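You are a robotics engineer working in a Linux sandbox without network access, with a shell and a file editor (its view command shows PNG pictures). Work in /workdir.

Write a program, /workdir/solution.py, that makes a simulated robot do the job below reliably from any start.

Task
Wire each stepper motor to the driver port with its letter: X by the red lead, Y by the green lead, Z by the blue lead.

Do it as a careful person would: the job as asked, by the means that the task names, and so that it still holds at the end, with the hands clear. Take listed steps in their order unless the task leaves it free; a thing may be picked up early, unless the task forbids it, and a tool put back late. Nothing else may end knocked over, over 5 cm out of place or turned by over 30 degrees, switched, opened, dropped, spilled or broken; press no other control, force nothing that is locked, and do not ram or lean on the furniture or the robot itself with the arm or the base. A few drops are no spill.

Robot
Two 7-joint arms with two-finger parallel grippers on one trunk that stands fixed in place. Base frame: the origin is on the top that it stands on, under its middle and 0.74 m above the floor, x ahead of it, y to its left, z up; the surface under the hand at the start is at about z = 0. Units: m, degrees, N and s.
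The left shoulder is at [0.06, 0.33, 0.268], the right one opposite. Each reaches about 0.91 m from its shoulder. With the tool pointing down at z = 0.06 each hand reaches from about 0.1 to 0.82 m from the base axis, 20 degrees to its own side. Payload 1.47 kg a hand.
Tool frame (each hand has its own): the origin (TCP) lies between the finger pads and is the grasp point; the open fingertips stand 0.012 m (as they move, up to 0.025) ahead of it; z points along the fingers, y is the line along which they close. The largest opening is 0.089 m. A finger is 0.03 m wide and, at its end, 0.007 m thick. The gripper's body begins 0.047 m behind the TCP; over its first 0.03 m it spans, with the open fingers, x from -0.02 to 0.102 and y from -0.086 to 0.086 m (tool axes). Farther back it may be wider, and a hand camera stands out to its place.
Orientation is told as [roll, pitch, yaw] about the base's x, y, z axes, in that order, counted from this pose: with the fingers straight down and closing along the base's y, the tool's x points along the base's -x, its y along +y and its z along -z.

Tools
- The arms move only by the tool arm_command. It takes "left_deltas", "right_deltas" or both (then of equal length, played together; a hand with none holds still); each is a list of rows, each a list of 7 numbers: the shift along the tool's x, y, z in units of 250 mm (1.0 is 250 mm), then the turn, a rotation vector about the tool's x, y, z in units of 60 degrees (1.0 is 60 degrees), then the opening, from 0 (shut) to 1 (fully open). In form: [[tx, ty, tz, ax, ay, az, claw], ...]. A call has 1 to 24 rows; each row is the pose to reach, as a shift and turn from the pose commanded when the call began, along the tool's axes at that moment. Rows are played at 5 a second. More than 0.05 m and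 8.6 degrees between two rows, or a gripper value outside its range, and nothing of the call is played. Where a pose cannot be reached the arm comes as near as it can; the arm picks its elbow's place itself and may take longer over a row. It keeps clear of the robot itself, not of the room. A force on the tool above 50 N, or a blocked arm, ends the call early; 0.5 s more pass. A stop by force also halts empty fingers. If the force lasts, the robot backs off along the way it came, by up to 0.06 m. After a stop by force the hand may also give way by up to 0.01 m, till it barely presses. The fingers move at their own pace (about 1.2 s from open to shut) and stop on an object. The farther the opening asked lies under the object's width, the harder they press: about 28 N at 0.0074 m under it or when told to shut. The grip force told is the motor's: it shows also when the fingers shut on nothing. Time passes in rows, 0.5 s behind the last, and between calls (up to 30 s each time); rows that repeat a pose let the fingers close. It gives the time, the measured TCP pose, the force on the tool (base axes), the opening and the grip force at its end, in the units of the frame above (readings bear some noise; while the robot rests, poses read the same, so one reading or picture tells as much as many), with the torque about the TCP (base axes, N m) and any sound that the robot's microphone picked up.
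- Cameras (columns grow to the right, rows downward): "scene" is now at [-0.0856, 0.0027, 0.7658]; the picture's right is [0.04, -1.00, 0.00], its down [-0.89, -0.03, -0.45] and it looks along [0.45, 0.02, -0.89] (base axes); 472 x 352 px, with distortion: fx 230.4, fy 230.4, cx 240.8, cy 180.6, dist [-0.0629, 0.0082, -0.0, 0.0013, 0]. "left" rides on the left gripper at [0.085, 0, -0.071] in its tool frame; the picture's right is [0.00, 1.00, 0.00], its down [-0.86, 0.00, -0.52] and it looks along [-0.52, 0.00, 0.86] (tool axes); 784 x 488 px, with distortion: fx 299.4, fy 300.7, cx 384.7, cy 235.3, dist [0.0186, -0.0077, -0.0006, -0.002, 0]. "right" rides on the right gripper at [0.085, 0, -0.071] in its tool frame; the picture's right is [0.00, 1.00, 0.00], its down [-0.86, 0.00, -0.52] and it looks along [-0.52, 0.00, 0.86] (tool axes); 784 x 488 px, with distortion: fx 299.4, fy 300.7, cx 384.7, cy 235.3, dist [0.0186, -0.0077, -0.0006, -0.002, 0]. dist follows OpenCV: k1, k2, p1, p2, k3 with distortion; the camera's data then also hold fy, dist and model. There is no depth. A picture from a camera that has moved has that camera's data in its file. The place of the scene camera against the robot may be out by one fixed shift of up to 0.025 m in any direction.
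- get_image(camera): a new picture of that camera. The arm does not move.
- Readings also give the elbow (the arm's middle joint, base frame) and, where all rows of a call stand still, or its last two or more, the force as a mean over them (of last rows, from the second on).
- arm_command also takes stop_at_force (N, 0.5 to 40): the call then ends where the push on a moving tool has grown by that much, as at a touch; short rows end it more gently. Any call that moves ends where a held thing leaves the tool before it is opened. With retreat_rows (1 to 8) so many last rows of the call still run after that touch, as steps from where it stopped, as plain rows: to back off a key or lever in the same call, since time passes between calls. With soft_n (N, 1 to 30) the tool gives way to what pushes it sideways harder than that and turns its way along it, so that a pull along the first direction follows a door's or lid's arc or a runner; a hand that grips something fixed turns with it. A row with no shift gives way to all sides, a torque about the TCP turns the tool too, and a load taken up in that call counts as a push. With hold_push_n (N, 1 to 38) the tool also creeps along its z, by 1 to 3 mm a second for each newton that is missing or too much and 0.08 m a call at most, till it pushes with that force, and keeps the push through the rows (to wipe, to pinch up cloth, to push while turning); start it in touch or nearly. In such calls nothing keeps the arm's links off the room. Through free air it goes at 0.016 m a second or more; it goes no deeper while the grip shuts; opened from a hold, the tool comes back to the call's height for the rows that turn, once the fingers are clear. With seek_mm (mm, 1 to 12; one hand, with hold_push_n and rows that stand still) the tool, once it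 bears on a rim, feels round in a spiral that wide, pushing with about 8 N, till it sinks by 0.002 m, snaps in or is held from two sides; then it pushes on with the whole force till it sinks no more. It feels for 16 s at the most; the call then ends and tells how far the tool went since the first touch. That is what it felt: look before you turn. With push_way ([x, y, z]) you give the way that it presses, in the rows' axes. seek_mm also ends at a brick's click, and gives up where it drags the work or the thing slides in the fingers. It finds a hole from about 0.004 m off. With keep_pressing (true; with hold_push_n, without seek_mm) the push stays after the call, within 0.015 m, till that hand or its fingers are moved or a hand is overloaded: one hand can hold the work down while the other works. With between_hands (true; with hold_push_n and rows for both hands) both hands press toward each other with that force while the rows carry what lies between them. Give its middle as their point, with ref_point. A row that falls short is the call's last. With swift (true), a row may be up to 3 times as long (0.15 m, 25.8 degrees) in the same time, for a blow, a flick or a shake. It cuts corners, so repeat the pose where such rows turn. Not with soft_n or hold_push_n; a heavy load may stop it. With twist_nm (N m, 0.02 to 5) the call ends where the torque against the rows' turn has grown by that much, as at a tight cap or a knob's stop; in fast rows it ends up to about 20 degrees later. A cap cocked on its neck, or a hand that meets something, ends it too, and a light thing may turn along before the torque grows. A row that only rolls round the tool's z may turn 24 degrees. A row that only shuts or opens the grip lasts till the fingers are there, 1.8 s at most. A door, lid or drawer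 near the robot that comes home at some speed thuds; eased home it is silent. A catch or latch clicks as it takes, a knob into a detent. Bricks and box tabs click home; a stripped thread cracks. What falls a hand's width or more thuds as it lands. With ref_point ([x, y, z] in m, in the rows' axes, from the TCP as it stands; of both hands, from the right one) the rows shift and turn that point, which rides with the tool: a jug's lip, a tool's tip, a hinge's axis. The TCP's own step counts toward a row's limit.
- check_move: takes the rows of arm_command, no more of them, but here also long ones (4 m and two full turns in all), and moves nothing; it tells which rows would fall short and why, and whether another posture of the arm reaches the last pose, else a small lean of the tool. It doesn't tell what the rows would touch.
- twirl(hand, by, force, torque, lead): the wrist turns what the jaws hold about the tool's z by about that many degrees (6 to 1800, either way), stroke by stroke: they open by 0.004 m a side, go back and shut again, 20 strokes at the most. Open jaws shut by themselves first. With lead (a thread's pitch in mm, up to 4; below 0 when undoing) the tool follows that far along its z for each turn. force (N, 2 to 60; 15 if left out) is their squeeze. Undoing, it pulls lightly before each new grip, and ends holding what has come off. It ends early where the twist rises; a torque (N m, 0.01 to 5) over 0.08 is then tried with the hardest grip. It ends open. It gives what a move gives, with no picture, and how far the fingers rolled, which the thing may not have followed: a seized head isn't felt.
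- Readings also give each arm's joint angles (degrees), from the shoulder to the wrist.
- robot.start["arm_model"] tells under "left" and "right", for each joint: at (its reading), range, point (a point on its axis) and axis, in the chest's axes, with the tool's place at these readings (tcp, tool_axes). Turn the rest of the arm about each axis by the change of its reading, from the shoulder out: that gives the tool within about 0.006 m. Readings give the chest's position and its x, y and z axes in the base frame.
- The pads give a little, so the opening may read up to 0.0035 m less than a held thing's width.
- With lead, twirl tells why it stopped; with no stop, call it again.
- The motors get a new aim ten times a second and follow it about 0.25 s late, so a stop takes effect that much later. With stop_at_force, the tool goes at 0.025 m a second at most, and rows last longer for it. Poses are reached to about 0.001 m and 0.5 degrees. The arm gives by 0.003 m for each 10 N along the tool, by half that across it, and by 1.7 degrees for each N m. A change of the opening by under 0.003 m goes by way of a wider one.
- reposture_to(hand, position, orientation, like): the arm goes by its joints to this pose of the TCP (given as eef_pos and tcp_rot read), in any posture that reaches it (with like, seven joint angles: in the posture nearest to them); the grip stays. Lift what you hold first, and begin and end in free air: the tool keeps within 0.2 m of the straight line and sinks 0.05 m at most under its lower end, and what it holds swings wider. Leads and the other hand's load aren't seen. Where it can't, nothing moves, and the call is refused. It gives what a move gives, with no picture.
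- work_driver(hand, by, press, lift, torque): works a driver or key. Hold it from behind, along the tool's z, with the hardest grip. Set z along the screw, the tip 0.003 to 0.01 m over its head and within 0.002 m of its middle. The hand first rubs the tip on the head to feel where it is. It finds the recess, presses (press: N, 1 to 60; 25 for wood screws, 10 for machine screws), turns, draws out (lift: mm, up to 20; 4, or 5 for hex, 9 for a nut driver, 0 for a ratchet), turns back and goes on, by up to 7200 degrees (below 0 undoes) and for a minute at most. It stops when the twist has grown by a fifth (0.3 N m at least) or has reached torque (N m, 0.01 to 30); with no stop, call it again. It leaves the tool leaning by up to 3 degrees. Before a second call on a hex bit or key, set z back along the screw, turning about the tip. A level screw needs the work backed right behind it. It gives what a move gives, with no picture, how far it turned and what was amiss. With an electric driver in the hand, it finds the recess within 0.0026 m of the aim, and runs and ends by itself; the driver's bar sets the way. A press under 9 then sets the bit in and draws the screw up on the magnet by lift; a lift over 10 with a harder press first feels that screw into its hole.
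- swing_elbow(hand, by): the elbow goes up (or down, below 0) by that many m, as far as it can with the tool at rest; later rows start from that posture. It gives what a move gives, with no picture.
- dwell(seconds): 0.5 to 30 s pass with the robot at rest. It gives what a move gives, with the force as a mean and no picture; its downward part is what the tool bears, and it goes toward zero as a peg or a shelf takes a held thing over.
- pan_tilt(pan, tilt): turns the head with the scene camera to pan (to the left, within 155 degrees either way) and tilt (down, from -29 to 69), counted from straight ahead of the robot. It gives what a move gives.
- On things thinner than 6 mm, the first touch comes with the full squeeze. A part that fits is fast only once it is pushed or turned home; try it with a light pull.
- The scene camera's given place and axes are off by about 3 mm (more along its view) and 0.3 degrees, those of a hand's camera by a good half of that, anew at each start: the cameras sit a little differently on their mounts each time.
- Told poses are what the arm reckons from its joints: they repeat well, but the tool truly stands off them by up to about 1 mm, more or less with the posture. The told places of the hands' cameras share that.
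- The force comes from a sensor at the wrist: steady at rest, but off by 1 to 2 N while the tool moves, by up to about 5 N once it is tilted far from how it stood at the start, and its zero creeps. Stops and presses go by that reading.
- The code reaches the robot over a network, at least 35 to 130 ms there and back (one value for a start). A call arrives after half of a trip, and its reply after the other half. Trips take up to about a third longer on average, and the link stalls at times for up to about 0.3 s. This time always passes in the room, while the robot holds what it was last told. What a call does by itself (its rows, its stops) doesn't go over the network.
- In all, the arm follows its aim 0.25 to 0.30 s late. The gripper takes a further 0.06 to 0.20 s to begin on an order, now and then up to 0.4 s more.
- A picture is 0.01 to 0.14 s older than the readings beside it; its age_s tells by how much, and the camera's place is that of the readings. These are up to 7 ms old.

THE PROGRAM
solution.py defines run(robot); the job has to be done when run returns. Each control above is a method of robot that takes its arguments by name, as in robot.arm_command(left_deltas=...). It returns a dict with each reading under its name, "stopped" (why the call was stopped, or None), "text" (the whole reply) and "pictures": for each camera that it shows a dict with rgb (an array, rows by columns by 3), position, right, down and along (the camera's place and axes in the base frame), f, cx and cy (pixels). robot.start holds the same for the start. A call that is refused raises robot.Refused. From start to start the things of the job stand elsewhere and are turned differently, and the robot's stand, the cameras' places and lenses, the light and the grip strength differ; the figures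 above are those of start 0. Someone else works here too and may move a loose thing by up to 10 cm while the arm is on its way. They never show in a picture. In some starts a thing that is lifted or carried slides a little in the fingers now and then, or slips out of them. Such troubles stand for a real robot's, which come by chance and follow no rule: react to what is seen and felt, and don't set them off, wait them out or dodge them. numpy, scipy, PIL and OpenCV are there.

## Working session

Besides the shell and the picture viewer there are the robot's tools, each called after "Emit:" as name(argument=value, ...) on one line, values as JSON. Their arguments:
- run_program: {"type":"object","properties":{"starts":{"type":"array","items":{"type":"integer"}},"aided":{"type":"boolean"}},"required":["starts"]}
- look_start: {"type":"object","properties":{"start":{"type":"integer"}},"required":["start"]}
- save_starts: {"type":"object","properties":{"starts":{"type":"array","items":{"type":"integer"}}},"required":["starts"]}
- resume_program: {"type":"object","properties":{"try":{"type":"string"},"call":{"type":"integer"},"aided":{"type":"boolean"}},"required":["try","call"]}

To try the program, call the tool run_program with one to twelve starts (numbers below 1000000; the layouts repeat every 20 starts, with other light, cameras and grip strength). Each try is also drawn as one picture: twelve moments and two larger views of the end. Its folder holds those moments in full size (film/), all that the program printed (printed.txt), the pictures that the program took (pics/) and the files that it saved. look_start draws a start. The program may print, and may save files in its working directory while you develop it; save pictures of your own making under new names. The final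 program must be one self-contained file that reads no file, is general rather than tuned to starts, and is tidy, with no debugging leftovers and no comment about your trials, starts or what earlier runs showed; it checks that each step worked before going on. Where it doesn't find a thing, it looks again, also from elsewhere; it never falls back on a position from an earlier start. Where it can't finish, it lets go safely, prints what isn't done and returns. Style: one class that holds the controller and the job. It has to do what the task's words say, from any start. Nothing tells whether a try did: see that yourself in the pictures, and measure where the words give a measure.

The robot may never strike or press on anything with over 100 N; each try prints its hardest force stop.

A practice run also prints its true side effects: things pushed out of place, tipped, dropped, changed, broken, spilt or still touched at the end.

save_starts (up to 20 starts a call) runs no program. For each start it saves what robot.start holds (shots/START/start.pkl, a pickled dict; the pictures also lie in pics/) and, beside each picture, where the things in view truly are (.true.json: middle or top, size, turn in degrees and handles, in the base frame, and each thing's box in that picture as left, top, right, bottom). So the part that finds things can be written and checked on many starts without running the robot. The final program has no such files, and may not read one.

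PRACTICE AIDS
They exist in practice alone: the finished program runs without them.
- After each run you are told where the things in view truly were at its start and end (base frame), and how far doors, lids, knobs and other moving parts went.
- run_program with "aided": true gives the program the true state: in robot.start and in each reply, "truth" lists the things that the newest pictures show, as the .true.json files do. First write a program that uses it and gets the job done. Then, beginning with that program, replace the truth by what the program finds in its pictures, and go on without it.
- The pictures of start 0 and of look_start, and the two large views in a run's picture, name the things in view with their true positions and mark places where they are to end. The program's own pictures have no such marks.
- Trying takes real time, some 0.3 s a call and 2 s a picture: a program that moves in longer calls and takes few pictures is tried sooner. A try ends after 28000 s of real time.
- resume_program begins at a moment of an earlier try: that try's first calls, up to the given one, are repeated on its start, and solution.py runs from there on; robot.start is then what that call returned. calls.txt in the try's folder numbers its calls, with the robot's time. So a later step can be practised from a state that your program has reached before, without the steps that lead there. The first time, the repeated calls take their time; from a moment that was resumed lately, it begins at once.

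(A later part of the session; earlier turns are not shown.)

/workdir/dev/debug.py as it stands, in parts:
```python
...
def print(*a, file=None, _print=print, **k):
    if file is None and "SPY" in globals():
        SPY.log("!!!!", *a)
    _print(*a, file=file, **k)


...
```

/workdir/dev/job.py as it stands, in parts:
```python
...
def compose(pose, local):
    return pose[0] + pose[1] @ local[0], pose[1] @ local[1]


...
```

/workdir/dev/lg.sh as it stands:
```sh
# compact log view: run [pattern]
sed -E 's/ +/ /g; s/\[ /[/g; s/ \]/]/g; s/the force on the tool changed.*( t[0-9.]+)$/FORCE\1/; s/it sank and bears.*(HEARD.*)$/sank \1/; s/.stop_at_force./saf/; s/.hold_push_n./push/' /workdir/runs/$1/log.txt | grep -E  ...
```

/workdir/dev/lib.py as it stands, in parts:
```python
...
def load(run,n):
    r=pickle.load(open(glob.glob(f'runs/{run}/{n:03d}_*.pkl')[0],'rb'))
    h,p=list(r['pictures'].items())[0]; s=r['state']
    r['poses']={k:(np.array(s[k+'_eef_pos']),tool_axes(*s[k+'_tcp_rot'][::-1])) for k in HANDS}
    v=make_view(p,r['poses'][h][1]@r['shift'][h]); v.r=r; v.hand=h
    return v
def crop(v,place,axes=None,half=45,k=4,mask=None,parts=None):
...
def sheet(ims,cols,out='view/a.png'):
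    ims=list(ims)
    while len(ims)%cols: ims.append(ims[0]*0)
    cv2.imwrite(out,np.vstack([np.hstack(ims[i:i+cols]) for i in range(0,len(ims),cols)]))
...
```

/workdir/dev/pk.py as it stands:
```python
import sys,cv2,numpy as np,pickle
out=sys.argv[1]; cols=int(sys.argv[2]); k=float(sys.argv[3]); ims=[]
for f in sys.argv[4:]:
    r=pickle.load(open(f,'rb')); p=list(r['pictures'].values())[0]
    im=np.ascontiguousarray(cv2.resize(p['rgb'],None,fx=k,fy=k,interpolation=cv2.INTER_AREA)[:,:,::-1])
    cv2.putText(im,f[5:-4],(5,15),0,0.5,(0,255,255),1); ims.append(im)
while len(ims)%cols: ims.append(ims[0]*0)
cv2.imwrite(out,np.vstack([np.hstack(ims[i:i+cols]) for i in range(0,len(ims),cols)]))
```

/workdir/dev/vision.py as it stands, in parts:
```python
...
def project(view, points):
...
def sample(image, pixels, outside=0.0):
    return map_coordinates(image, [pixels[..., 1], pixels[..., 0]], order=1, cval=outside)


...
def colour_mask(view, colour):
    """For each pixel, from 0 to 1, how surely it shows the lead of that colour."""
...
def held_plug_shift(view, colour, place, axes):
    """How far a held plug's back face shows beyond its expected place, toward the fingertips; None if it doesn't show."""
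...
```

```bash
cd /workdir; for r in 101 105; do echo == $r; sh dev/lg.sh 022_start$r . 215 | grep -v "mind_elbow" | awk '/HEARD snap/{n++} n>='$([ $r = 101 ] && echo 3 || echo 1) | cut -c1-215 | head -48; done
```

```text
== 101
332 insert>push_home>press r [205.2 -42.4 68.7] [0 66 0] F[3. -2.4 15.7] g14.8 j[-22 59 63 122 -5 78 -124] s52 {push: 16} HEARD snap t494.3
333 insert>open_and_back_off>let_go>set_fingers r [205.2 -42.4 68.7] [0 66 0] F[0.7 -0.3 0.3] g26.0 j[-22 59 63 122 -5 78 -124] s52 t496.1
335 insert>open_and_back_off r [250. -42.9 84.5] [0 66 0] F[0.6 -0.3 0.6] g26.0 j[-21 60 63 113 -5 85 -125] s51 t497.6
337 insert r [355.8 -59. 177.7] [-5 64 -28] F[-4. 11.2 -10.9] g26.0 j[-36 51 69 107 6 88 -116] s48 HEARD pop t499.5
339 insert>approach r [356. -126.5 151.8] [-5 63 -41] F[-0.9 4.5 -3.1] g26.0 j[-53 46 70 121 8 80 -120] s43 | l [363. 52.4 153.2] [0 65 28] F[1.4 -4.3 3.3] g15.2 j[-39 60 72 110 0 81 -113] s56 {saf: 7} stopped in ro
!!!! Setback: a move was stopped.
341 insert>approach r [356.4 -137. 149.] [-5 63 -42] F[-0.9 4.6 -2.5] g26.0 j[-56 45 70 122 8 79 -121] s43 | l [363.9 41.7 155.1] [-1 65 26] F[1. -3.5 2.9] g15.2 j[-37 61 72 107 0 82 -113] s56 {saf: 7} stopped in ro
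!!!! Setback: a move was stopped.
343 insert>approach r [357.3 -140.4 149.] [-5 63 -43] F[-0.6 4.6 -2.5] g26.0 j[-56 45 70 122 8 79 -121] s43 | l [363.6 38. 156.3] [-1 65 25] F[1.4 -4. 2.9] g15.2 j[-36 61 72 107 0 82 -113] s56 {saf: 7} stopped in ro
!!!! Setback: a move was stopped.
345 insert>approach r [357.4 -140.2 149.] [-4 63 -42] F[-0.6 4.8 -2.6] g26.0 j[-57 45 70 122 8 79 -122] s43 | l [363.3 37. 155.8] [-2 65 25] F[1.2 -3.4 2.7] g15.2 j[-36 61 71 107 0 82 -113] s57 {saf: 7} stopped in r
!!!! Setback: a move was stopped.
347 insert>approach r [357.8 -140.5 148.9] [-4 64 -42] F[-0.6 4.1 -2.8] g26.0 j[-57 46 70 122 8 79 -122] s43 | l [363.7 36.7 157.2] [-1 65 25] F[1. -3.7 2.9] g15.2 j[-36 61 72 107 0 82 -113] s56 {saf: 7} stopped in 
!!!! Setback: a move was stopped.
349 tidy>put_down>travel r [369.2 -241.1 217.1] [-5 45 -47] F[0.5 -2. 0.1] g26.0 j[-88 27 93 124 7 88 -124] s30 stopped in row 6 (left hand): the held thing left the tool; the commanded pose is now the t510.6
351 unplug>travel r [417.8 -56.8 249.9] [0 65 -44] F[0.4 -0.1 -0.1] g26.0 j[-47 45 74 108 19 80 -111] s45 t512.4
353 unplug>travel l [419.2 139.7 250.6] [0 65 45] F[0. 0.6 0.2] g26.0 j[-61 51 81 109 9 86 -108] s53 t514.1
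355 unplug>approach r [360.9 -213. 150.1] [0 65 -40] F[0.4 0. 0.] g26.0 j[-66 44 69 122 6 86 -128] s41 | l [361.6 -22.4 149.] [1 65 26] F[0.3 0.7 0.2] g26.0 j[-25 63 69 100 1 80 -110] s57 t516.5
357 unplug>approach PIC 40 right
358 unplug>approach PIC 41 left
 find_row YZX [220.1 83.9 38.5] yaw 2.0 s0.87
 find_row YZX [216.5 82. 38.5] yaw 2.6 s0.97
 find_row XYZE [309.6 40.6 34.5] yaw -3.3 s0.96
 find_row None
360 unplug l [253.4 -42.3 86.2] [0 65 3] F[0.3 0.8 -0.1] g26.0 j[-6 60 58 102 2 82 -123] s48 t520.2
361 unplug PIC 42 left
 find_label [0.6 1.2 0.] s0.96 X0.76 Y0.96 Z0.71
363 unplug l [213.7 -42.6 68.7] [-1 65 2] F[0.7 0.5 0.4] g26.0 j[-7 59 58 110 2 75 -124] s48 {saf: 6} t522.8
364 unplug>close_on>set_fingers l [213.7 -42.6 68.7] [-1 65 2] F[0.3 0.8 0.3] g0.0 j[-7 59 58 110 2 75 -124] s48 t524.4
365 unplug>close_on>open_and_back_off>let_go>set_fingers l [213.7 -42.6 68.7] [-1 65 2] F[0.3 0.7 0.2] g32.0 j[-7 59 58 110 2 75 -124] s48 t526.0
367 unplug>close_on>open_and_back_off l [258.2 -40.8 89.7] [-1 65 2] F[0.2 0.7 0.] g32.0 j[-7 60 58 102 1 83 -124] s48 t527.5
!!!! Setback: the fingers missed the plug.
369 tidy>withdraw l [312.8 -38.5 184.9] [-1 65 2] F[0. 0.4 -0.1] g32.0 j[-7 56 62 88 5 98 -119] s48 t529.4
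!!!! Not done: the red lead is not in the motor's X port.
!!!! Not done: the red lead is not in the driver's X port.
!!!! Not done: the green lead is not in the driver's Y port.
cpu 22.80582939
== 105
152 insert>push_home>press r [211.8 82. 67.7] [0 66 2] F[0.3 -4.5 15.1] g14.8 j[3 64 56 98 1 81 -123] s50 {push: 16} HEARD snap t239.9
153 insert>open_and_back_off>let_go>set_fingers r [211.9 81.9 67.7] [0 66 2] F[-0.3 0. -0.1] g26.1 j[2 64 56 98 2 81 -123] s50 t241.8
155 insert>open_and_back_off r [256.9 83.1 82.6] [0 66 1] F[-0.6 0.2 -0.6] g26.1 j[3 65 56 90 1 88 -123] s49 t243.4
157 insert r [378.7 62.6 180.2] [-1 64 -26] F[-1.2 2.9 -3.1] g26.1 j[-12 55 59 89 12 85 -114] s45 HEARD pop t245.6
159 insert>approach r [379.5 -91.9 148.2] [0 65 -40] F[-0.9 2.4 -1.9] g26.1 j[-44 42 61 117 18 77 -127] s37 | l [380.5 98.5 149.5] [0 65 26] F[1.3 -2.9 1.8] g15.2 j[-39 56 67 105 1 89 -120] s50 {saf: 7} t252.7
160 insert>approach PIC 19 right
 held left true-believed(tool mm) [0.1 -0.1 0.1] tilt 2 believed 0.4
161 insert>approach PIC 20 left
 held left true-believed(tool mm) [0.1 -0.1 0.1] tilt 2 believed 0.4
 find_row YZX [255.8 81.1 38.5] yaw -7.8 s0.95
 find_row YZX [254.4 79.5 38.5] yaw -7.8 s0.96
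 find_row XYZE [328.6 53.1 34.5] yaw -7.3 s0.97
 find_row None
 held_plug_shift 1.2
163 insert>lay_slack l [331.3 124.8 219.5] [-3 48 11] F[2. -2.7 0.5] g15.2 j[-55 40 87 117 0 91 -124] s43 {saf: 7} stopped in row 5 (left hand): FORCE t258.3
!!!! Setback: a move was stopped.
165 insert>approach r [383.9 -94. 149.9] [0 66 -40] F[-0.1 0.1 -0.4] g26.1 j[-43 43 61 116 18 78 -126] s37 | l [382.8 96.9 149.2] [1 65 25] F[0.5 -0.1 0.2] g15.2 j[-38 56 66 104 1 90 -120] s50 {saf: 7} t262.8
166 insert>approach PIC 21 right
 held left true-believed(tool mm) [-0.2 0.4 -1.1] tilt 2 believed 0.4
167 insert>approach PIC 22 left
 held left true-believed(tool mm) [-0.2 0.4 -1.1] tilt 2 believed 0.4
 find_row YZX [255.6 81.1 38.5] yaw -7.8 s0.95
 find_row YZX [254.6 79.8 38.5] yaw -7.9 s0.97
 find_row XYZE [328.4 53.1 34.5] yaw -7.3 s0.97
 find_row None
 held_plug_shift -0.1
169 insert>lay_slack l [342.8 116.9 201.7] [-3 52 14] F[2. -2.7 0.8] g15.2 j[-49 43 80 114 0 90 -123] s45 {saf: 7} stopped in row 4 (left hand): FORCE t267.5
!!!! Setback: a move was stopped.
171 insert>approach r [383.7 -94.2 150.3] [1 65 -39] F[-0.2 0.6 -0.6] g26.1 j[-43 42 61 116 18 78 -127] s37 | l [383.4 97.9 148.9] [-1 65 24] F[0.8 -0.4 0.3] g15.2 j[-39 56 66 104 1 89 -120] s50 {saf: 7} t271.1
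172 insert>approach PIC 23 right
 held left true-believed(tool mm) [-0. 0.6 -1.4] tilt 1 believed 0.6
173 insert>approach PIC 24 left
 held left true-believed(tool mm) [-0. 0.6 -1.4] tilt 1 believed 0.6
 find_row YZX [255.7 81.2 38.5] yaw -7.8 s0.95
 find_row YZX [254.4 79.5 38.5] yaw -7.9 s0.96
 find_row XYZE [328.5 53.2 34.5] yaw -7.3 s0.97
 find_row None
 held_plug_shift 0.1
175 insert>lay_slack l [343.5 117.4 200.2] [-3 52 14] F[1.8 -2.6 0.7] g15.2 j[-49 43 80 114 0 90 -123] s45 {saf: 7} stopped in row 4 (left hand): FORCE t275.8
!!!! Setback: a move was stopped.
177 insert>approach r [384.2 -94.8 150.4] [1 66 -40] F[-0.4 0.7 -0.5] g26.1 j[-44 43 61 116 18 78 -127] s37 | l [383.6 97.3 149.6] [0 64 25] F[0.8 -0.5 0.2] g14.8 j[-38 56 66 104 1 90 -120] s50 {saf: 7} t279.3
178 insert>approach PIC 25 right
 held left true-believed(tool mm) [-0.4 0. -0.8] tilt 2 believed 0.9
179 insert>approach PIC 26 left
 held left true-believed(tool mm) [0.5 0. -1.2] tilt 2 believed 0.9
 find_row YZX [255.4 81.4 38.5] yaw -7.8 s0.95
 find_row YZX [254.6 79.5 38.5] yaw -7.9 s0.96
 find_row XYZE [328.3 53.3 34.5] yaw -7.3 s0.97
```

View /workdir/runs/022_start105/film.png

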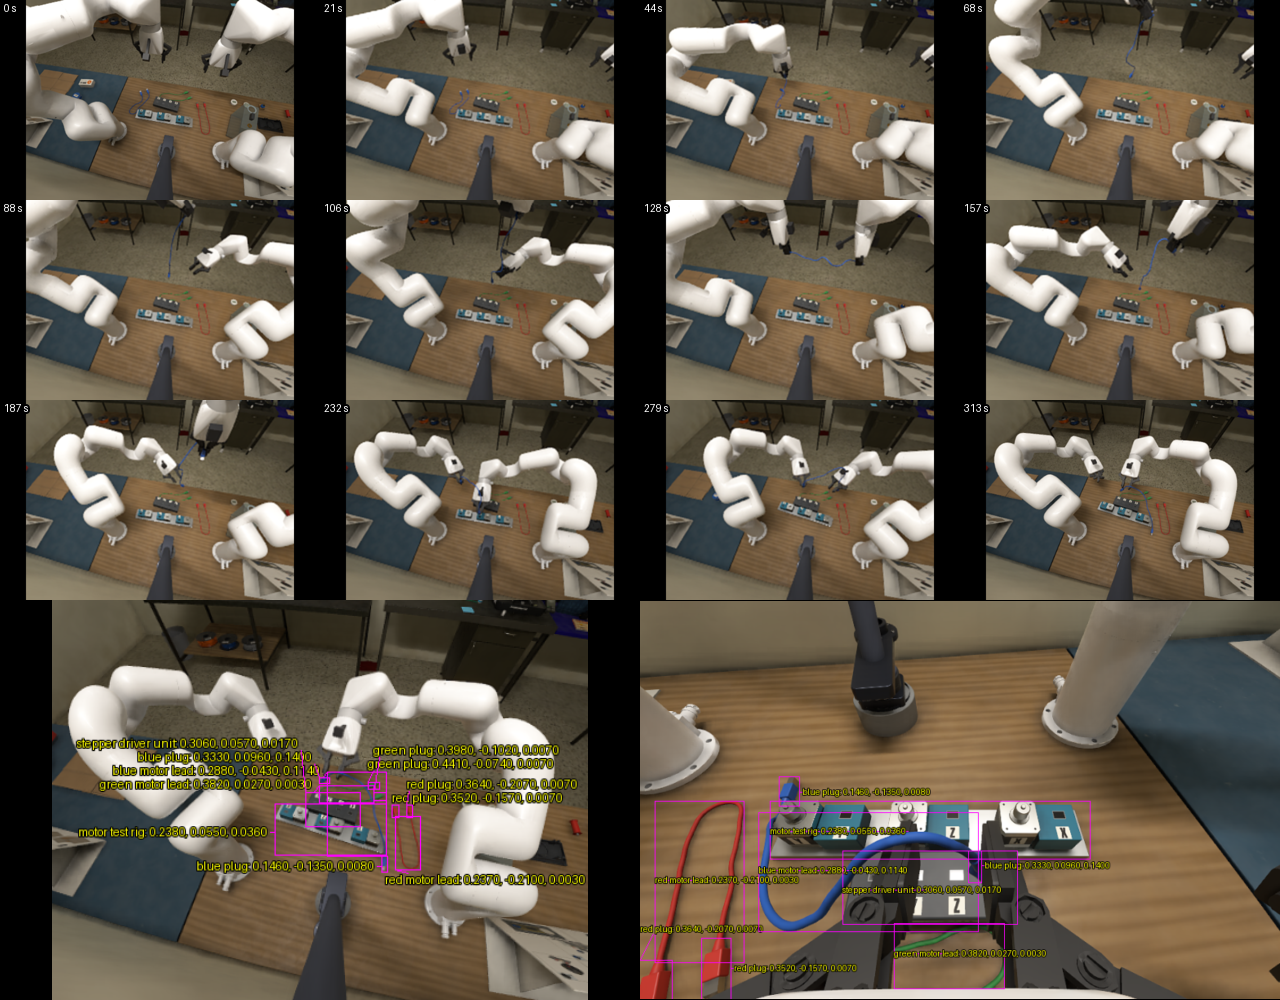

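```bash
cd /workdir; ls runs/022_start101/*.pkl | sed -n 33,42p; python3 dev/pk.py view/a.png 4 0.6 runs/022_start105/01[5-9]_*.pkl runs/022_start105/020_*.pkl runs/022_start101/03[4-9]_*.pkl; sh dev/lg.sh 022_start105 . 200 | grep -v mind_elbow | sed -n '/^12[0-9] /,/^152 /p' | cut -c1-230
```

```text
runs/022_start101/033_catch_r.pkl
runs/022_start101/034_catch_r.pkl
runs/022_start101/035_catch_r.pkl
runs/022_start101/036_catch_r.pkl
runs/022_start101/037_insert_r.pkl
runs/022_start101/038_insert_l.pkl
runs/022_start101/039_insert_r.pkl
runs/022_start101/040_unplug_r.pkl
runs/022_start101/041_unplug_l.pkl
runs/022_start101/042_unplug_l.pkl
121 catch l [461.9 -0.4 233.8] [-57 46 -13] F[0.8 0.2 0.] g32.0 j[-36 50 69 102 21 71 -146] s47 t183.9
122 catch PIC 14 left
 true [([0.386, -0.031, 0.148], 125.0, 38)]
 held right true-believed(tool mm) [0. 0.5 0.6] tilt 56 believed 55.6
124 catch l [413.1 21. 184.8] [-57 46 -13] F[0.4 0.3 0.] g32.0 j[-44 49 70 116 22 64 -153] s46 t185.4
125 catch PIC 15 left
 true [([0.386, -0.031, 0.148], 125.0, 38)]
 held right true-believed(tool mm) [0. 0.6 0.5] tilt 56 believed 55.6
 find_plugs [387.6 -33.6 143.8] a[45. -43.7 -77.9] w[49.5 -60.5 62.4] m0.039
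127 catch l [401. 11.6 177.] [-59 43 -9] F[0.6 0.6 0.2] g32.0 j[-48 47 74 125 27 54 -158] s45 t188.3
129 catch l [384.1 -14.2 165.8] [-59 43 -9] F[0.3 0.3 0.1] g32.0 j[-45 48 74 127 28 49 -159] s46 t189.9
130 catch>close_on>set_fingers l [384.3 -14.1 165.8] [-59 43 -9] F[-0.1 0.3 0.5] g15.2 j[-45 48 74 127 28 49 -159] s46 t191.6
132 catch r [330.7 -99.8 472.7] [0 10 -130] F[0.1 -0.1 0.4] g14.8 j[-51 50 140 99 -40 110 30] s75 | l [393. -24.5 193.7] [0 65 50] F[0.2 0.2 0.1] g15.2 j[-34 39 66 116 31 63 -118] s36 {saf: 7} t194.4
135 catch r [400.8 -179.4 420.2] [0 40 -65] F[-0.3 0.3 0.2] g14.8 j[-61 80 130 105 -31 99 -45] s106 | l [419.9 140.7 249.3] [0 65 45] F[0.2 -0.2 0.2] g14.8 j[-54 34 67 108 24 91 -122] s33 {saf: 7} t20
139 catch r [419.4 -59.4 250.3] [0 65 -45] F[0. -0.2 -0.2] g14.8 j[-49 50 79 108 14 78 -107] s51 {saf: 7} t215.4
141 insert>approach r [379.7 59.5 149.4] [0 65 -25] F[0.1 0.1 -0.2] g14.8 j[-16 64 66 91 3 81 -110] s56 | l [380.9 249.7 150.2] [0 65 40] F[0.5 0.1 -0.4] g14.8 j[-66 49 67 115 2 92 -127] s44 {saf: 7} 
143 insert>approach PIC 16 right
 held right true-believed(tool mm) [0.1 -0.1 0.5] tilt 1 believed 0.5
 held left true-believed(tool mm) [-0.4 0.1 -1.2] tilt 1 believed 0.4
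144 insert>approach PIC 17 left
 held right true-believed(tool mm) [0.1 -0.1 0.5] tilt 1 believed 0.5
 held left true-believed(tool mm) [-0.4 0.1 -1.2] tilt 1 believed 0.4
 find_row YZX [218.1 81.8 38.5] yaw 1.3 s0.96
 find_row ZYX [217.5 80.1 38.5] yaw 1.3 s0.75
 find_row None
 find_row XYZE [325.6 55. 34.5] yaw -6.3 s0.96
 held_plug_shift -1.2
 held_plug_shift 0.6
146 insert r [209.5 81. 122.5] [0 66 1] F[0.1 0.5 -0.4] g14.8 j[0 58 61 101 5 83 -120] s48 {saf: 7} t232.2
147 insert PIC 18 right
 held right true-believed(tool mm) [-0. -0.6 -0.3] tilt 0 believed 0.2
 held left true-believed(tool mm) [0. 0. -0.2] tilt 1 believed 0.4
 held_plug_shift -0.0
 find_label [1.6 0.1 0.] s0.94 X0.65 Y0.67 Z0.93
149 insert>push_home r [211.6 81.8 90.] [1 65 2] F[-0.1 0.2 -0.1] g14.8 j[0 61 58 101 3 80 -122] s49 {saf: 8} t234.6
151 insert>push_home r [211.3 82. 73.6] [0 66 1] F[-0.1 -0.2 -0.2] g14.8 j[2 63 57 99 2 81 -122] s49 {saf: 5} stopped in row 11 (right hand): FORCE t237.6
152 insert>push_home>press r [211.8 82. 67.7] [0 66 2] F[0.3 -4.5 15.1] g14.8 j[3 64 56 98 1 81 -123] s50 {push: 16} HEARD snap t239.9
```

View /workdir/view/a.png

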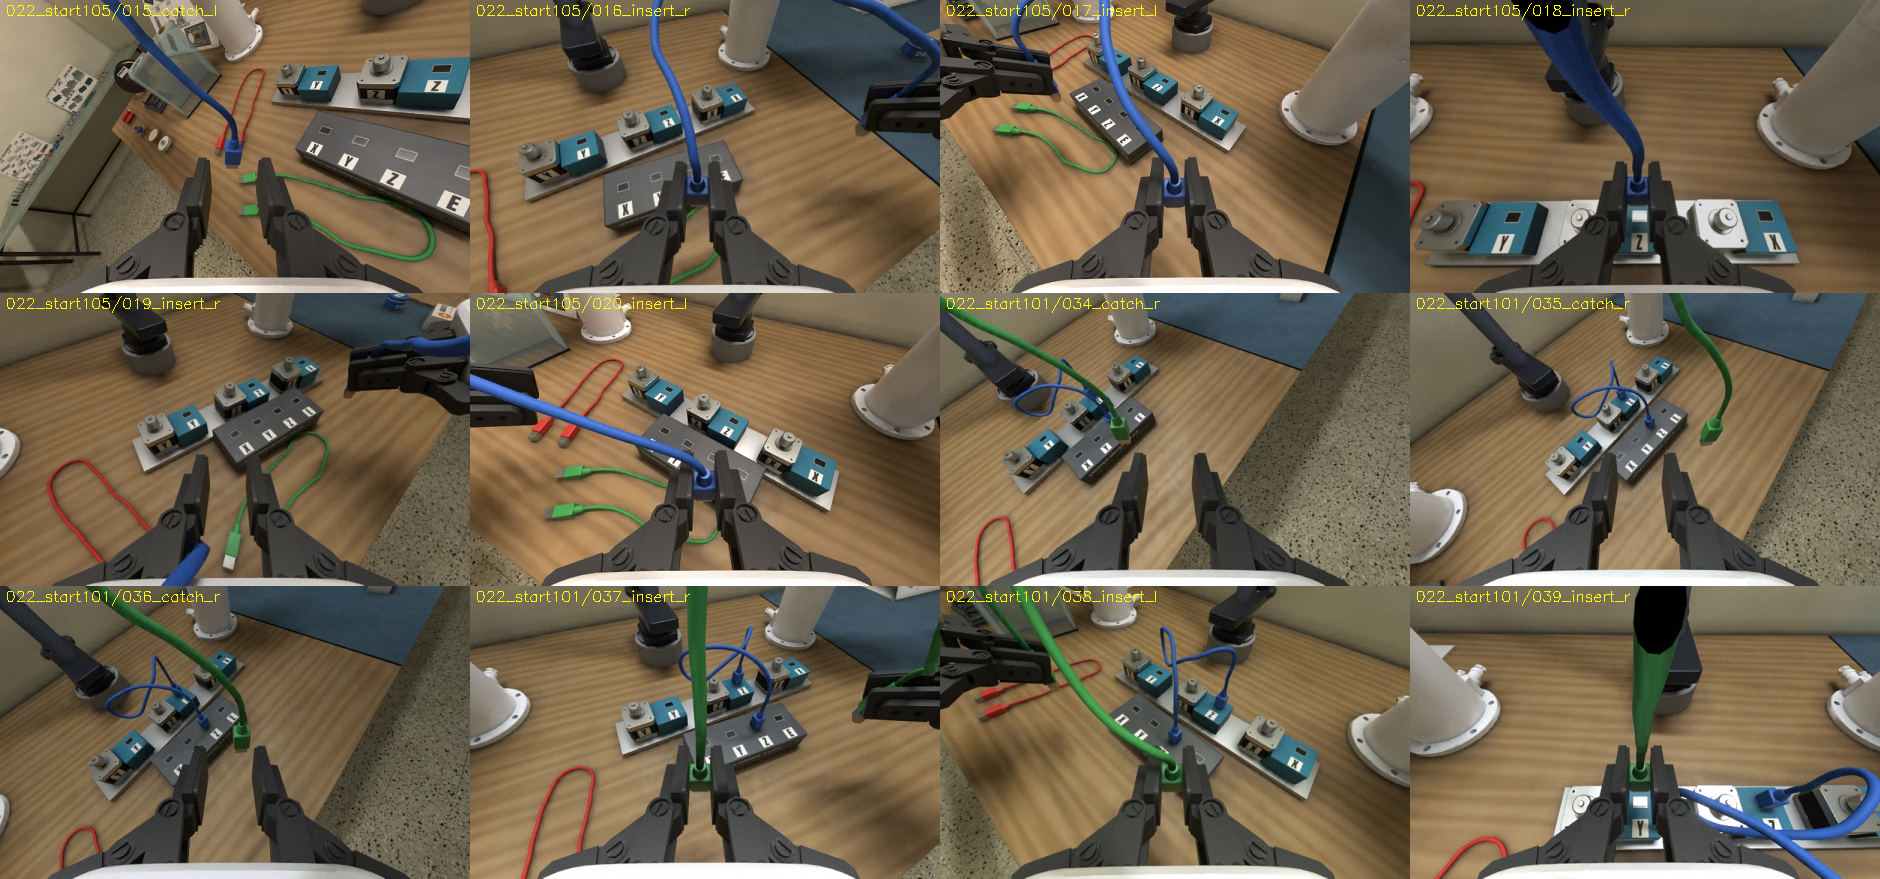

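```bash
cd /workdir; for r in 100 104 107 110; do echo == $r; sh dev/lg.sh 022_start$r . 200 | grep -v "mind_elbow\|find_row" | grep -B8 "sits badly" | grep "PIC\|held\|!!" | cut -c1-150; done
```

```text
== 100
138 insert>approach PIC 16 right
 held right true-believed(tool mm) [-6.4 0.2 -3.6] tilt 2 believed 0.3
 held left true-believed(tool mm) [0.5 0.1 1.2] tilt 1 believed 0.1
139 insert>approach PIC 17 left
 held right true-believed(tool mm) [-6.4 0.2 -3.6] tilt 2 believed 0.3
 held left true-believed(tool mm) [0.5 0.1 1.2] tilt 1 believed 0.1
 held_plug_shift 0.6
 held_plug_shift -5.6
!!!! Setback: a plug sits badly in the fingers.
== 104
524 insert>approach PIC 63 right
 held left true-believed(tool mm) [0. -0.4 -1.5] tilt 2 believed 0.2
 held right true-believed(tool mm) [-1.6 -1.1 -0.4] tilt 0 believed 0.3
525 insert>approach PIC 64 left
 held left true-believed(tool mm) [0. -0.4 -1.5] tilt 2 believed 0.2
 held right true-believed(tool mm) [-1.6 -1.1 -0.4] tilt 0 believed 0.3
 held_plug_shift None
!!!! Setback: a plug sits badly in the fingers.
589 insert>approach PIC 70 right
 held left true-believed(tool mm) [-0. -0.2 -1.4] tilt 6 believed 0.0
 held right true-believed(tool mm) [-0.7 -0.6 -0.1] tilt 0 believed 0.4
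590 insert>approach PIC 71 left
 held left true-believed(tool mm) [-0. -0.2 -1.4] tilt 6 believed 0.0
 held right true-believed(tool mm) [-0.7 -0.6 -0.1] tilt 0 believed 0.4
 held_plug_shift None
!!!! Setback: a plug sits badly in the fingers.
== 107
698 insert>approach PIC 79 right
 held left true-believed(tool mm) [-0.6 0.2 -2.] tilt 0 believed 0.3
 held right true-believed(tool mm) [-0.6 0.2 -0.6] tilt 0 believed 0.3
699 insert>approach PIC 80 left
 held left true-believed(tool mm) [-0.6 0.2 -2.] tilt 0 believed 0.3
 held right true-believed(tool mm) [-0.6 0.2 -0.6] tilt 0 believed 0.3
 held_plug_shift -1.1
 held_plug_shift None
!!!! Setback: a plug sits badly in the fingers.
761 insert>approach PIC 86 right
 held left true-believed(tool mm) [0.7 -0. -0.7] tilt 2 believed 0.1
 held right true-believed(tool mm) [-0.9 -0.2 -2.5] tilt 1 believed 0.3
762 insert>approach PIC 87 left
 held left true-believed(tool mm) [0.7 -0. -0.7] tilt 2 believed 0.1
 held right true-believed(tool mm) [-0.9 -0.2 -2.5] tilt 1 believed 0.3
 held_plug_shift 0.5
 held_plug_shift None
!!!! Setback: a plug sits badly in the fingers.
822 insert>approach PIC 93 right
 held left true-believed(tool mm) [0.7 -0.9 -0.8] tilt 2 believed 0.1
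 held right true-believed(tool mm) [-0.9 0.1 -1.8] tilt 0 believed 0.5
823 insert>approach PIC 94 left
 held left true-believed(tool mm) [0.7 -0.9 -0.8] tilt 2 believed 0.1
 held right true-believed(tool mm) [-0.9 0.1 -1.8] tilt 0 believed 0.5
 held_plug_shift 0.2
 held_plug_shift None
!!!! Setback: a plug sits badly in the fingers.
== 110
535 insert>approach PIC 63 right
 held left true-believed(tool mm) [0.2 0.2 -1.5] tilt 3 believed 0.1
 held right true-believed(tool mm) [0.2 -0.1 0.] tilt 0 believed 0.1
536 insert>approach PIC 64 left
 held left true-believed(tool mm) [0.2 0.2 -1.5] tilt 3 believed 0.1
 held right true-believed(tool mm) [0.2 -0.1 0.] tilt 0 believed 0.1
 held_plug_shift None
!!!! Setback: a plug sits badly in the fingers.
658 insert>approach PIC 77 right
 held right true-believed(tool mm) [-0. -0.1 0.7] tilt 1 believed 0.4
 held left true-believed(tool mm) [0.6 0.1 -0.9] tilt 4 believed 0.0
659 insert>approach PIC 78 left
 held right true-believed(tool mm) [-0.3 0.5 -0.] tilt 1 believed 0.4
 held left true-believed(tool mm) [0.6 0.1 -0.9] tilt 4 believed 0.0
 held_plug_shift None
!!!! Setback: a plug sits badly in the fingers.
```

```bash
cd /workdir; for r in 100 103 104 107 110; do echo == $r; sh dev/lg.sh 022_start$r . 330 | grep -v "mind_elbow\|find_row\|held\|true" | grep -B2 -E "slipped|was stopped|out of reach" | cut -c1-330; done
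```

```text
== 100
139 insert>approach PIC 17 left
!!!! Setback: a plug sits badly in the fingers.
!!!! Setback: a plug slipped out of the fingers.
--
294 let_hang r [389.2 -130.4 311.5] [-9 8 -74] F[-0.5 4.6 -0.1] g14.8 j[-77 32 119 114 -16 86 -57] s38 | l [389.4 156.6 310.7] [7 7 78] F[0.1 -4.3 -0.2] g3.2 j[-88 32 126 119 -16 84 -57] s36 {saf: 7} stopped in row 3 (right hand): FORCE t447.4
295 let_hang>let_go>set_fingers l [389.5 156.9 311.] [7 7 78] F[0.2 -0.2 -0.1] g53.2 j[-88 32 126 119 -16 84 -57] s36 HEARD thud t449.6
!!!! Setback: a move was stopped.
--
479 let_hang r [396.8 -76.2 287.5] [-8 24 -74] F[-0.8 -0.1 -0.8] g14.8 j[-89 19 121 119 8 71 -76] s20 | l [397.6 107.4 460.3] [20 14 -151] F[0.4 0.4 0.1] g15.2 j[-102 35 153 113 -26 76 80] s29 {saf: 7} t713.6
483 let_hang r [400.2 -167.9 371.1] [0 -13 -90] F[-0.3 0.4 -0.4] g14.8 j[-83 24 130 105 -26 100 -41] s27 | l [400. 183.9 376.] [0 -10 -90] F[-0.1 0. 0.3] g14.0 j[-115 30 145 116 -8 83 123] s27 {saf: 7} HEARD thud t722.1
!!!! Setback: a plug slipped out of the fingers.
487 catch>hang>travel l [390. 352.1 378.6] [-7 0 -20] F[0.2 0. -0.2] g32.0 j[-139 32 146 115 -10 93 170] s29 t726.8
489 catch>hang>travel CHECK left hand would fall short: row 4, 5, 6, 7, 8, 9 (row 4: joint 1, 7 at its end (1 is at the shoulder); short by 0.007 m and 4.0 degrees; another posture of the arm reaches the last pose)
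!!!! Setback: a pose is out of reach.
--
532 catch r [397.3 -174.2 417.2] [-1 39 -68] F[-0.7 3.5 -3.3] g14.8 j[-66 74 128 107 -26 95 -48] s97 | l [418.7 132. 250.6] [0 65 46] F[-0.2 -4.2 2.4] g4.0 j[-59 47 78 109 13 86 -111] s48 {saf: 7} stopped in row 9 (left hand): FORCE t785.0
533 catch>let_go>set_fingers l [418.8 131.7 250.3] [1 65 46] F[0. -0.5 0.5] g53.6 j[-59 47 78 109 13 86 -111] s48 t787.3
!!!! Setback: a move was stopped.
== 103
254 catch>close_on>set_fingers l [388.4 -31. 164.3] [-16 62 31] F[0. -0.1 -0.6] g15.2 j[-38 56 74 117 10 55 -113] s54 t357.9
256 catch r [394.2 -22.9 552.5] [0 45 -130] F[-0.4 0. -0.5] g14.8 j[-69 46 143 108 -45 67 23] s58 | l [392.6 -24.5 193.2] [0 65 50] F[-0.4 -0.2 -0.6] g15.2 j[-41 54 76 117 14 58 -106] s52 {saf: 7} t360.2
!!!! Setback: a plug slipped out of the fingers.
== 104
251 catch>close_on>set_fingers l [387.4 -25.1 165.6] [18 63 63] F[0.1 0.3 0.2] g15.1 j[-32 51 67 111 16 65 -104] s46 t363.8
253 catch r [393.6 -24.8 552.9] [0 45 -130] F[0.4 -0.1 0.2] g14.8 j[-85 39 148 110 -31 60 15] s42 | l [393.3 -25.4 193.7] [0 65 50] F[-0.1 0.3 0.] g15.1 j[-39 49 74 117 20 59 -109] s47 {saf: 7} t366.1
!!!! Setback: a plug slipped out of the fingers.
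--
479 let_hang r [399.3 -184.9 377.] [0 -11 90] F[0.5 -0.6 0.4] g15.1 j[-100 38 137 116 -16 84 131] s41 {saf: 7} t704.0
481 let_hang r [394.1 -43.9 203.5] [1 -54 110] F[0.4 -0.5 0.2] g0.0 j[-68 57 94 138 -4 41 99] s59 | l [399.1 117. 491.3] [0 10 80] F[-0.6 0.6 -0.4] g14.8 j[-58 36 124 83 -25 107 -41] s58 {saf: 7} t713.6
!!!! Setback: a plug slipped out of the fingers.
!!!! Setback: a move was stopped.
--
590 insert>approach PIC 71 left
!!!! Setback: a plug sits badly in the fingers.
!!!! Setback: a plug slipped out of the fingers.
== 107
638 catch r [420.4 -60.1 250.4] [0 65 -45] F[1.6 0.5 -0.7] g14.9 j[-48 47 76 108 17 79 -109] s47 | l [399.7 219.3 419.9] [0 40 65] F[0.7 -1.5 0.4] g14.9 j[-72 74 127 105 -23 99 -55] s98 {saf: 7} t952.0
641 catch l [420.1 140.3 249.6] [1 65 46] F[0.7 -1.7 0.6] g14.9 j[-61 51 81 109 10 86 -109] s53 {saf: 7} t961.6
!!!! Setback: a plug slipped out of the fingers.
== 110
32 pick l [354.9 333.8 27.8] [0 0 -149] F[-0.1 0.2 0.3] g31.6 j[-105 38 92 159 -63 43 75] s38 {saf: 6} t33.4
33 pick>close_on>set_fingers l [353.9 333.7 27.9] [0 0 -149] F[-0.1 0.3 0.] g15.2 j[-105 38 92 159 -63 43 75] s38 t35.0
!!!! Setback: a plug slipped out of the fingers.
--
596 insert>approach PIC 70 right
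597 insert>approach PIC 71 left
!!!! Setback: a plug slipped out of the fingers.
```

```bash
cd /workdir; for r in 100 103 104 107 110; do echo == $r; sh dev/lg.sh 022_start$r "held thing|g[0-4]\.[0-9] .*(saf|stopped)" 400 | sed -E 's/j\[[^]]*\]//g' | cut -c1-260; done; python3 dev/pk.py view/a.png 4 0.6 runs/022_start104/06[34]_*.pkl runs/022_start104/07[01]_*.pkl runs/022_start107/079_*.pkl runs/022_start107/080_*.pkl runs/022_start107/08[67]_*.pkl runs/022_start110/06[34]_*.pkl runs/022_start110/07[78]_*.pkl
```

```text
== 100
141 let_hang r [369. -66.3 177.4] [-9 56 -39] F[-0.6 0.8 -1.4] g14.8  s47 | l [369.3 141.1 177.5] [7 56 51] F[-0.1 -0.8 0.4] g0.0  s38 {saf: 7} stopped in row 2 (left hand): the held thing left the tool; the commanded pose is now the t214.5
255 insert>approach r [365.8 -51.8 149.4] [1 65 -24] F[-0.7 0.7 -1.5] g14.8  s48 | l [364.5 138.4 150.] [0 65 40] F[0. -0.5 0.] g3.2  s51 {saf: 7} t388.4
274 unplug>approach r [364.7 -48.7 149.9] [0 65 -25] F[-1. 0.8 -1.9] g26.0  s48 | l [363.9 140.3 150.] [0 65 40] F[-3.2 -3.3 -2.] g3.2  s51 {saf: 7} t415.9
290 let_hang r [384.6 -111.4 270.4] [-13 22 -65] F[-0.4 0.6 -0.8] g14.8  s18 | l [384.5 155.2 270.2] [10 22 71] F[-0.4 -0.5 0.2] g3.2  s29 {saf: 7} t442.0
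294 let_hang r [389.2 -130.4 311.5] [-9 8 -74] F[-0.5 4.6 -0.1] g14.8  s38 | l [389.4 156.6 310.7] [7 7 78] F[0.1 -4.3 -0.2] g3.2  s36 {saf: 7} stopped in row 3 (right hand): FORCE t447.4
485 catch>hang>travel reposture_to l [400. 183.9 376.] [0 -10 -90] F[0. -0.3 0.7] g0.0  s27 stopped (left hand): the held thing left the tool; the commanded pose is now the measured t724.1
532 catch r [397.3 -174.2 417.2] [-1 39 -68] F[-0.7 3.5 -3.3] g14.8  s97 | l [418.7 132. 250.6] [0 65 46] F[-0.2 -4.2 2.4] g4.0  s48 {saf: 7} stopped in row 9 (left hand): FORCE t785.0
== 103
259 let_hang r [397.5 -108.5 461.] [-20 15 151] F[0. 0.4 -0.7] g15.2  s30 | l [395.7 76.5 287.8] [8 24 74] F[-0.2 -0.2 -0.7] g0.0  s26 {saf: 7} stopped in row 10 (left hand): the held thing left the tool; the commanded pose is now the t367.7
== 104
255 let_hang r [395.4 -95.1 475.9] [-21 20 162] F[0.4 -0.3 0.1] g15.1  s27 | l [396. 59.4 270.7] [8 31 72] F[-0.1 0.3 0.4] g0.0  s23 {saf: 7} stopped in row 9 (left hand): the held thing left the tool; the commanded pose is now the t371.7
481 let_hang r [394.1 -43.9 203.5] [1 -54 110] F[0.4 -0.5 0.2] g0.0  s59 | l [399.1 117. 491.3] [0 10 80] F[-0.6 0.6 -0.4] g14.8  s58 {saf: 7} t713.6
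483 catch>hang l [399.1 116.9 491.2] [0 10 80] F[0. 0.8 -0.4] g14.8  s58 {saf: 7} stopped in row 1 (right hand): the held thing left the tool; the commanded pose is now the t714.6
592 let_hang r [383. -53.3 256.3] [-10 27 -69] F[0.7 0. 0.7] g0.0  s19 | l [382.9 206. 256.6] [13 27 62] F[-0.4 0.6 0.1] g14.8  s31 {saf: 7} stopped in row 7 (right hand): the held thing left the tool; the commanded pose is now the HEARD thud t890.3
== 107
310 catch r [392.8 25.4 192.7] [1 65 -49] F[1.7 1.2 -0.9] g3.6  s43 | l [331. 99.4 471.8] [0 10 130] F[0.2 -0.6 -0.1] g15.2  s37 {saf: 7} t444.8
312 let_hang r [396.9 -79.5 290.9] [-8 22 -75] F[0.5 0.3 -0.7] g3.6  s19 | l [368.2 136.2 417.2] [-2 -2 108] F[0.1 -0.8 0.2] g14.9  s37 {saf: 7} t451.2
315 let_hang r [400. -167.1 372.5] [0 -13 -90] F[-0.1 -0.2 0.] g3.6  s28 | l [399.9 166.7 371.5] [0 -13 90] F[0.4 -0.9 0.1] g14.9  s33 {saf: 7} t457.8
320 let_hang r [400.5 -166.9 372.8] [0 -13 -90] F[0. -0.6 -0.1] g3.6  s42 {saf: 7} t467.9
322 let_hang r [390.2 -28.6 214.1] [0 30 -70] F[0.9 0.9 -0.5] g3.6  s67 | l [399.7 118.3 491.6] [0 10 80] F[0. -0.9 -0.1] g14.9  s58 {saf: 7} t476.9
367 insert>approach r [383.5 -52.5 149.7] [-1 65 -26] F[2.2 0. -0.3] g14.9  s51 | l [383.8 138. 149.4] [-1 65 39] F[0. -0.9 0.3] g3.6  s52 {saf: 7} t539.9
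386 unplug>approach r [381.7 -49.6 150.1] [0 66 -25] F[1.6 0.2 -0.2] g26.0  s50 | l [382.5 139.7 150.3] [-1 65 39] F[0. -0.9 0.4] g3.6  s52 {saf: 7} t567.1
402 let_hang r [391.6 -113.1 269.3] [-13 22 -65] F[0.7 0.1 0.] g15.2  s18 | l [392.3 154.2 269.7] [10 22 71] F[0.8 -1.1 0.3] g3.6  s29 {saf: 7} t592.8
406 let_hang r [400.1 -167.3 371.6] [0 -13 -90] F[-0.4 -0.3 0.2] g15.2  s26 | l [400.4 167.4 371.3] [0 -13 90] F[0.6 -1.1 0.5] g3.6  s22 {saf: 7} t600.3
411 let_hang l [400.8 166.9 372.] [0 -13 90] F[0.3 -0.7 0.6] g3.6  s43 {saf: 7} t609.6
413 let_hang r [398.7 -118.4 491.7] [0 10 -80] F[-0.2 0.1 -0.3] g14.9  s59 | l [389.5 28.2 213.4] [0 30 70] F[0. -1.1 0.8] g3.6  s67 {saf: 7} t618.6
643 insert>approach r [405.7 -14.7 207.8] [-1 65 -43] F[0.8 0. -0.5] g0.0  s48 | l [404.6 181.2 208.1] [0 65 36] F[0.8 -1.3 0.2] g14.9  s54 {saf: 7} stopped in row 4 (right hand): the held thing left the tool; the commanded pose is now the HEARD thud t965.0
== 110
35 pick l [354.3 333.5 91.3] [0 0 -148] F[0.5 0.3 0.3] g0.0  s45 {saf: 7} stopped in row 3 (left hand): the held thing left the tool; the commanded pose is now the t38.5
599 insert l [333.5 244.4 144.5] [0 65 20] F[-0.6 0.7 -0.3] g0.0  s52 {saf: 7} stopped in row 3 (left hand): the held thing left the tool; the commanded pose is now the t909.5
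```

View /workdir/view/a.png

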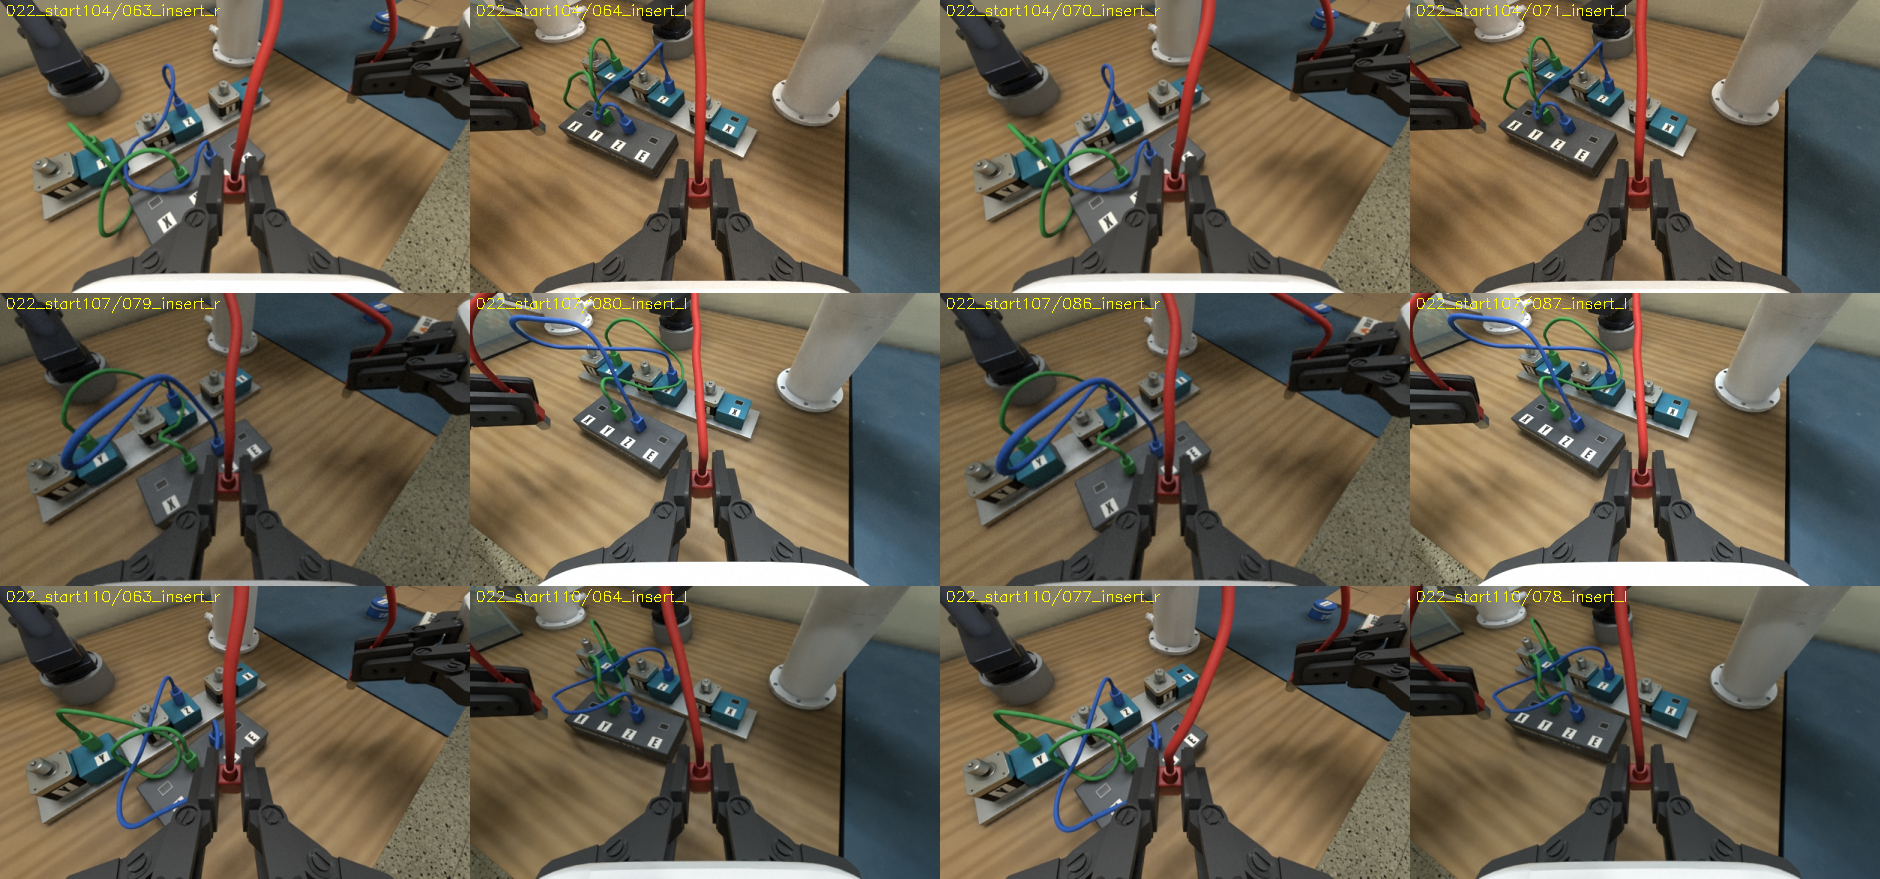

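```bash
cd /workdir; cat > dev/t29.py <<'E'
exec(open('dev/lib.py').read())
ims=[]
for run,n in (('022_start104',63),('022_start104',64),('022_start104',71),('022_start107',79),('022_start107',80),('022_start107',87),('022_start110',64),('022_start110',78)):
    v=load(run,n); h=v.hand; place,axes=compose(v.r['poses'][h],v.r['grips'][h])
    steps=np.arange(-0.02,0.016,0.001)
    lines=np.array([[(-0.023,side,-0.0056-s) for s in steps] for side in (-0.0055,0.0055)])
    px=project(v,place+lines@axes.T)
    print(run,n,h,held_plug_shift(v,'red',place,axes))
    for row in sample(colour_mask(v,'red'),px): print('  ',''.join(str(int(x*9.99)) for x in row))
    im=crop(v,place-0.023*axes[:,0],half=50,k=3); mk=crop(v,place-0.023*axes[:,0],half=50,k=3,mask='red')
    c=project(v,place-0.023*axes[:,0])
    for p in px.reshape(-1,2)[::2]: cv2.circle(im,tuple(np.int32((p-c+50)*3)),1,(0,255,255),-1)
    ims+=[im,mk]
sheet(ims,6)
E
python3 dev/t29.py
```

```text
022_start104 63 right None
   004300399988899988980000000000000000
   000100099977666666696000000000000049
022_start104 64 left 0.00029999999999987675
   000059999999999999999000000000000000
   003998889999999999999000000000000000
022_start104 71 left 0.0011999999999998713
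   000035999999999999999700000000000000
   005999999999999999999800000000000000
022_start107 79 right None
   000010189999899987686000000000000000
   000010069998777656789000000000000000
022_start107 80 left -0.0011000000000001148
   004333996445677788920000000000000000
   026655998777999756920000000000000000
022_start107 87 left 0.0004999999999998755
   002556789965456787799000000000000000
   000445459989877876679000000000000000
022_start110 64 left 0.0009999999999998725
   000246799999999989999500000000000000
   000798989999999999999400000000000000
022_start110 78 left -0.000400000000000119
   000000599999898877790000000000000000
   000002499876777776680000000000000000
```

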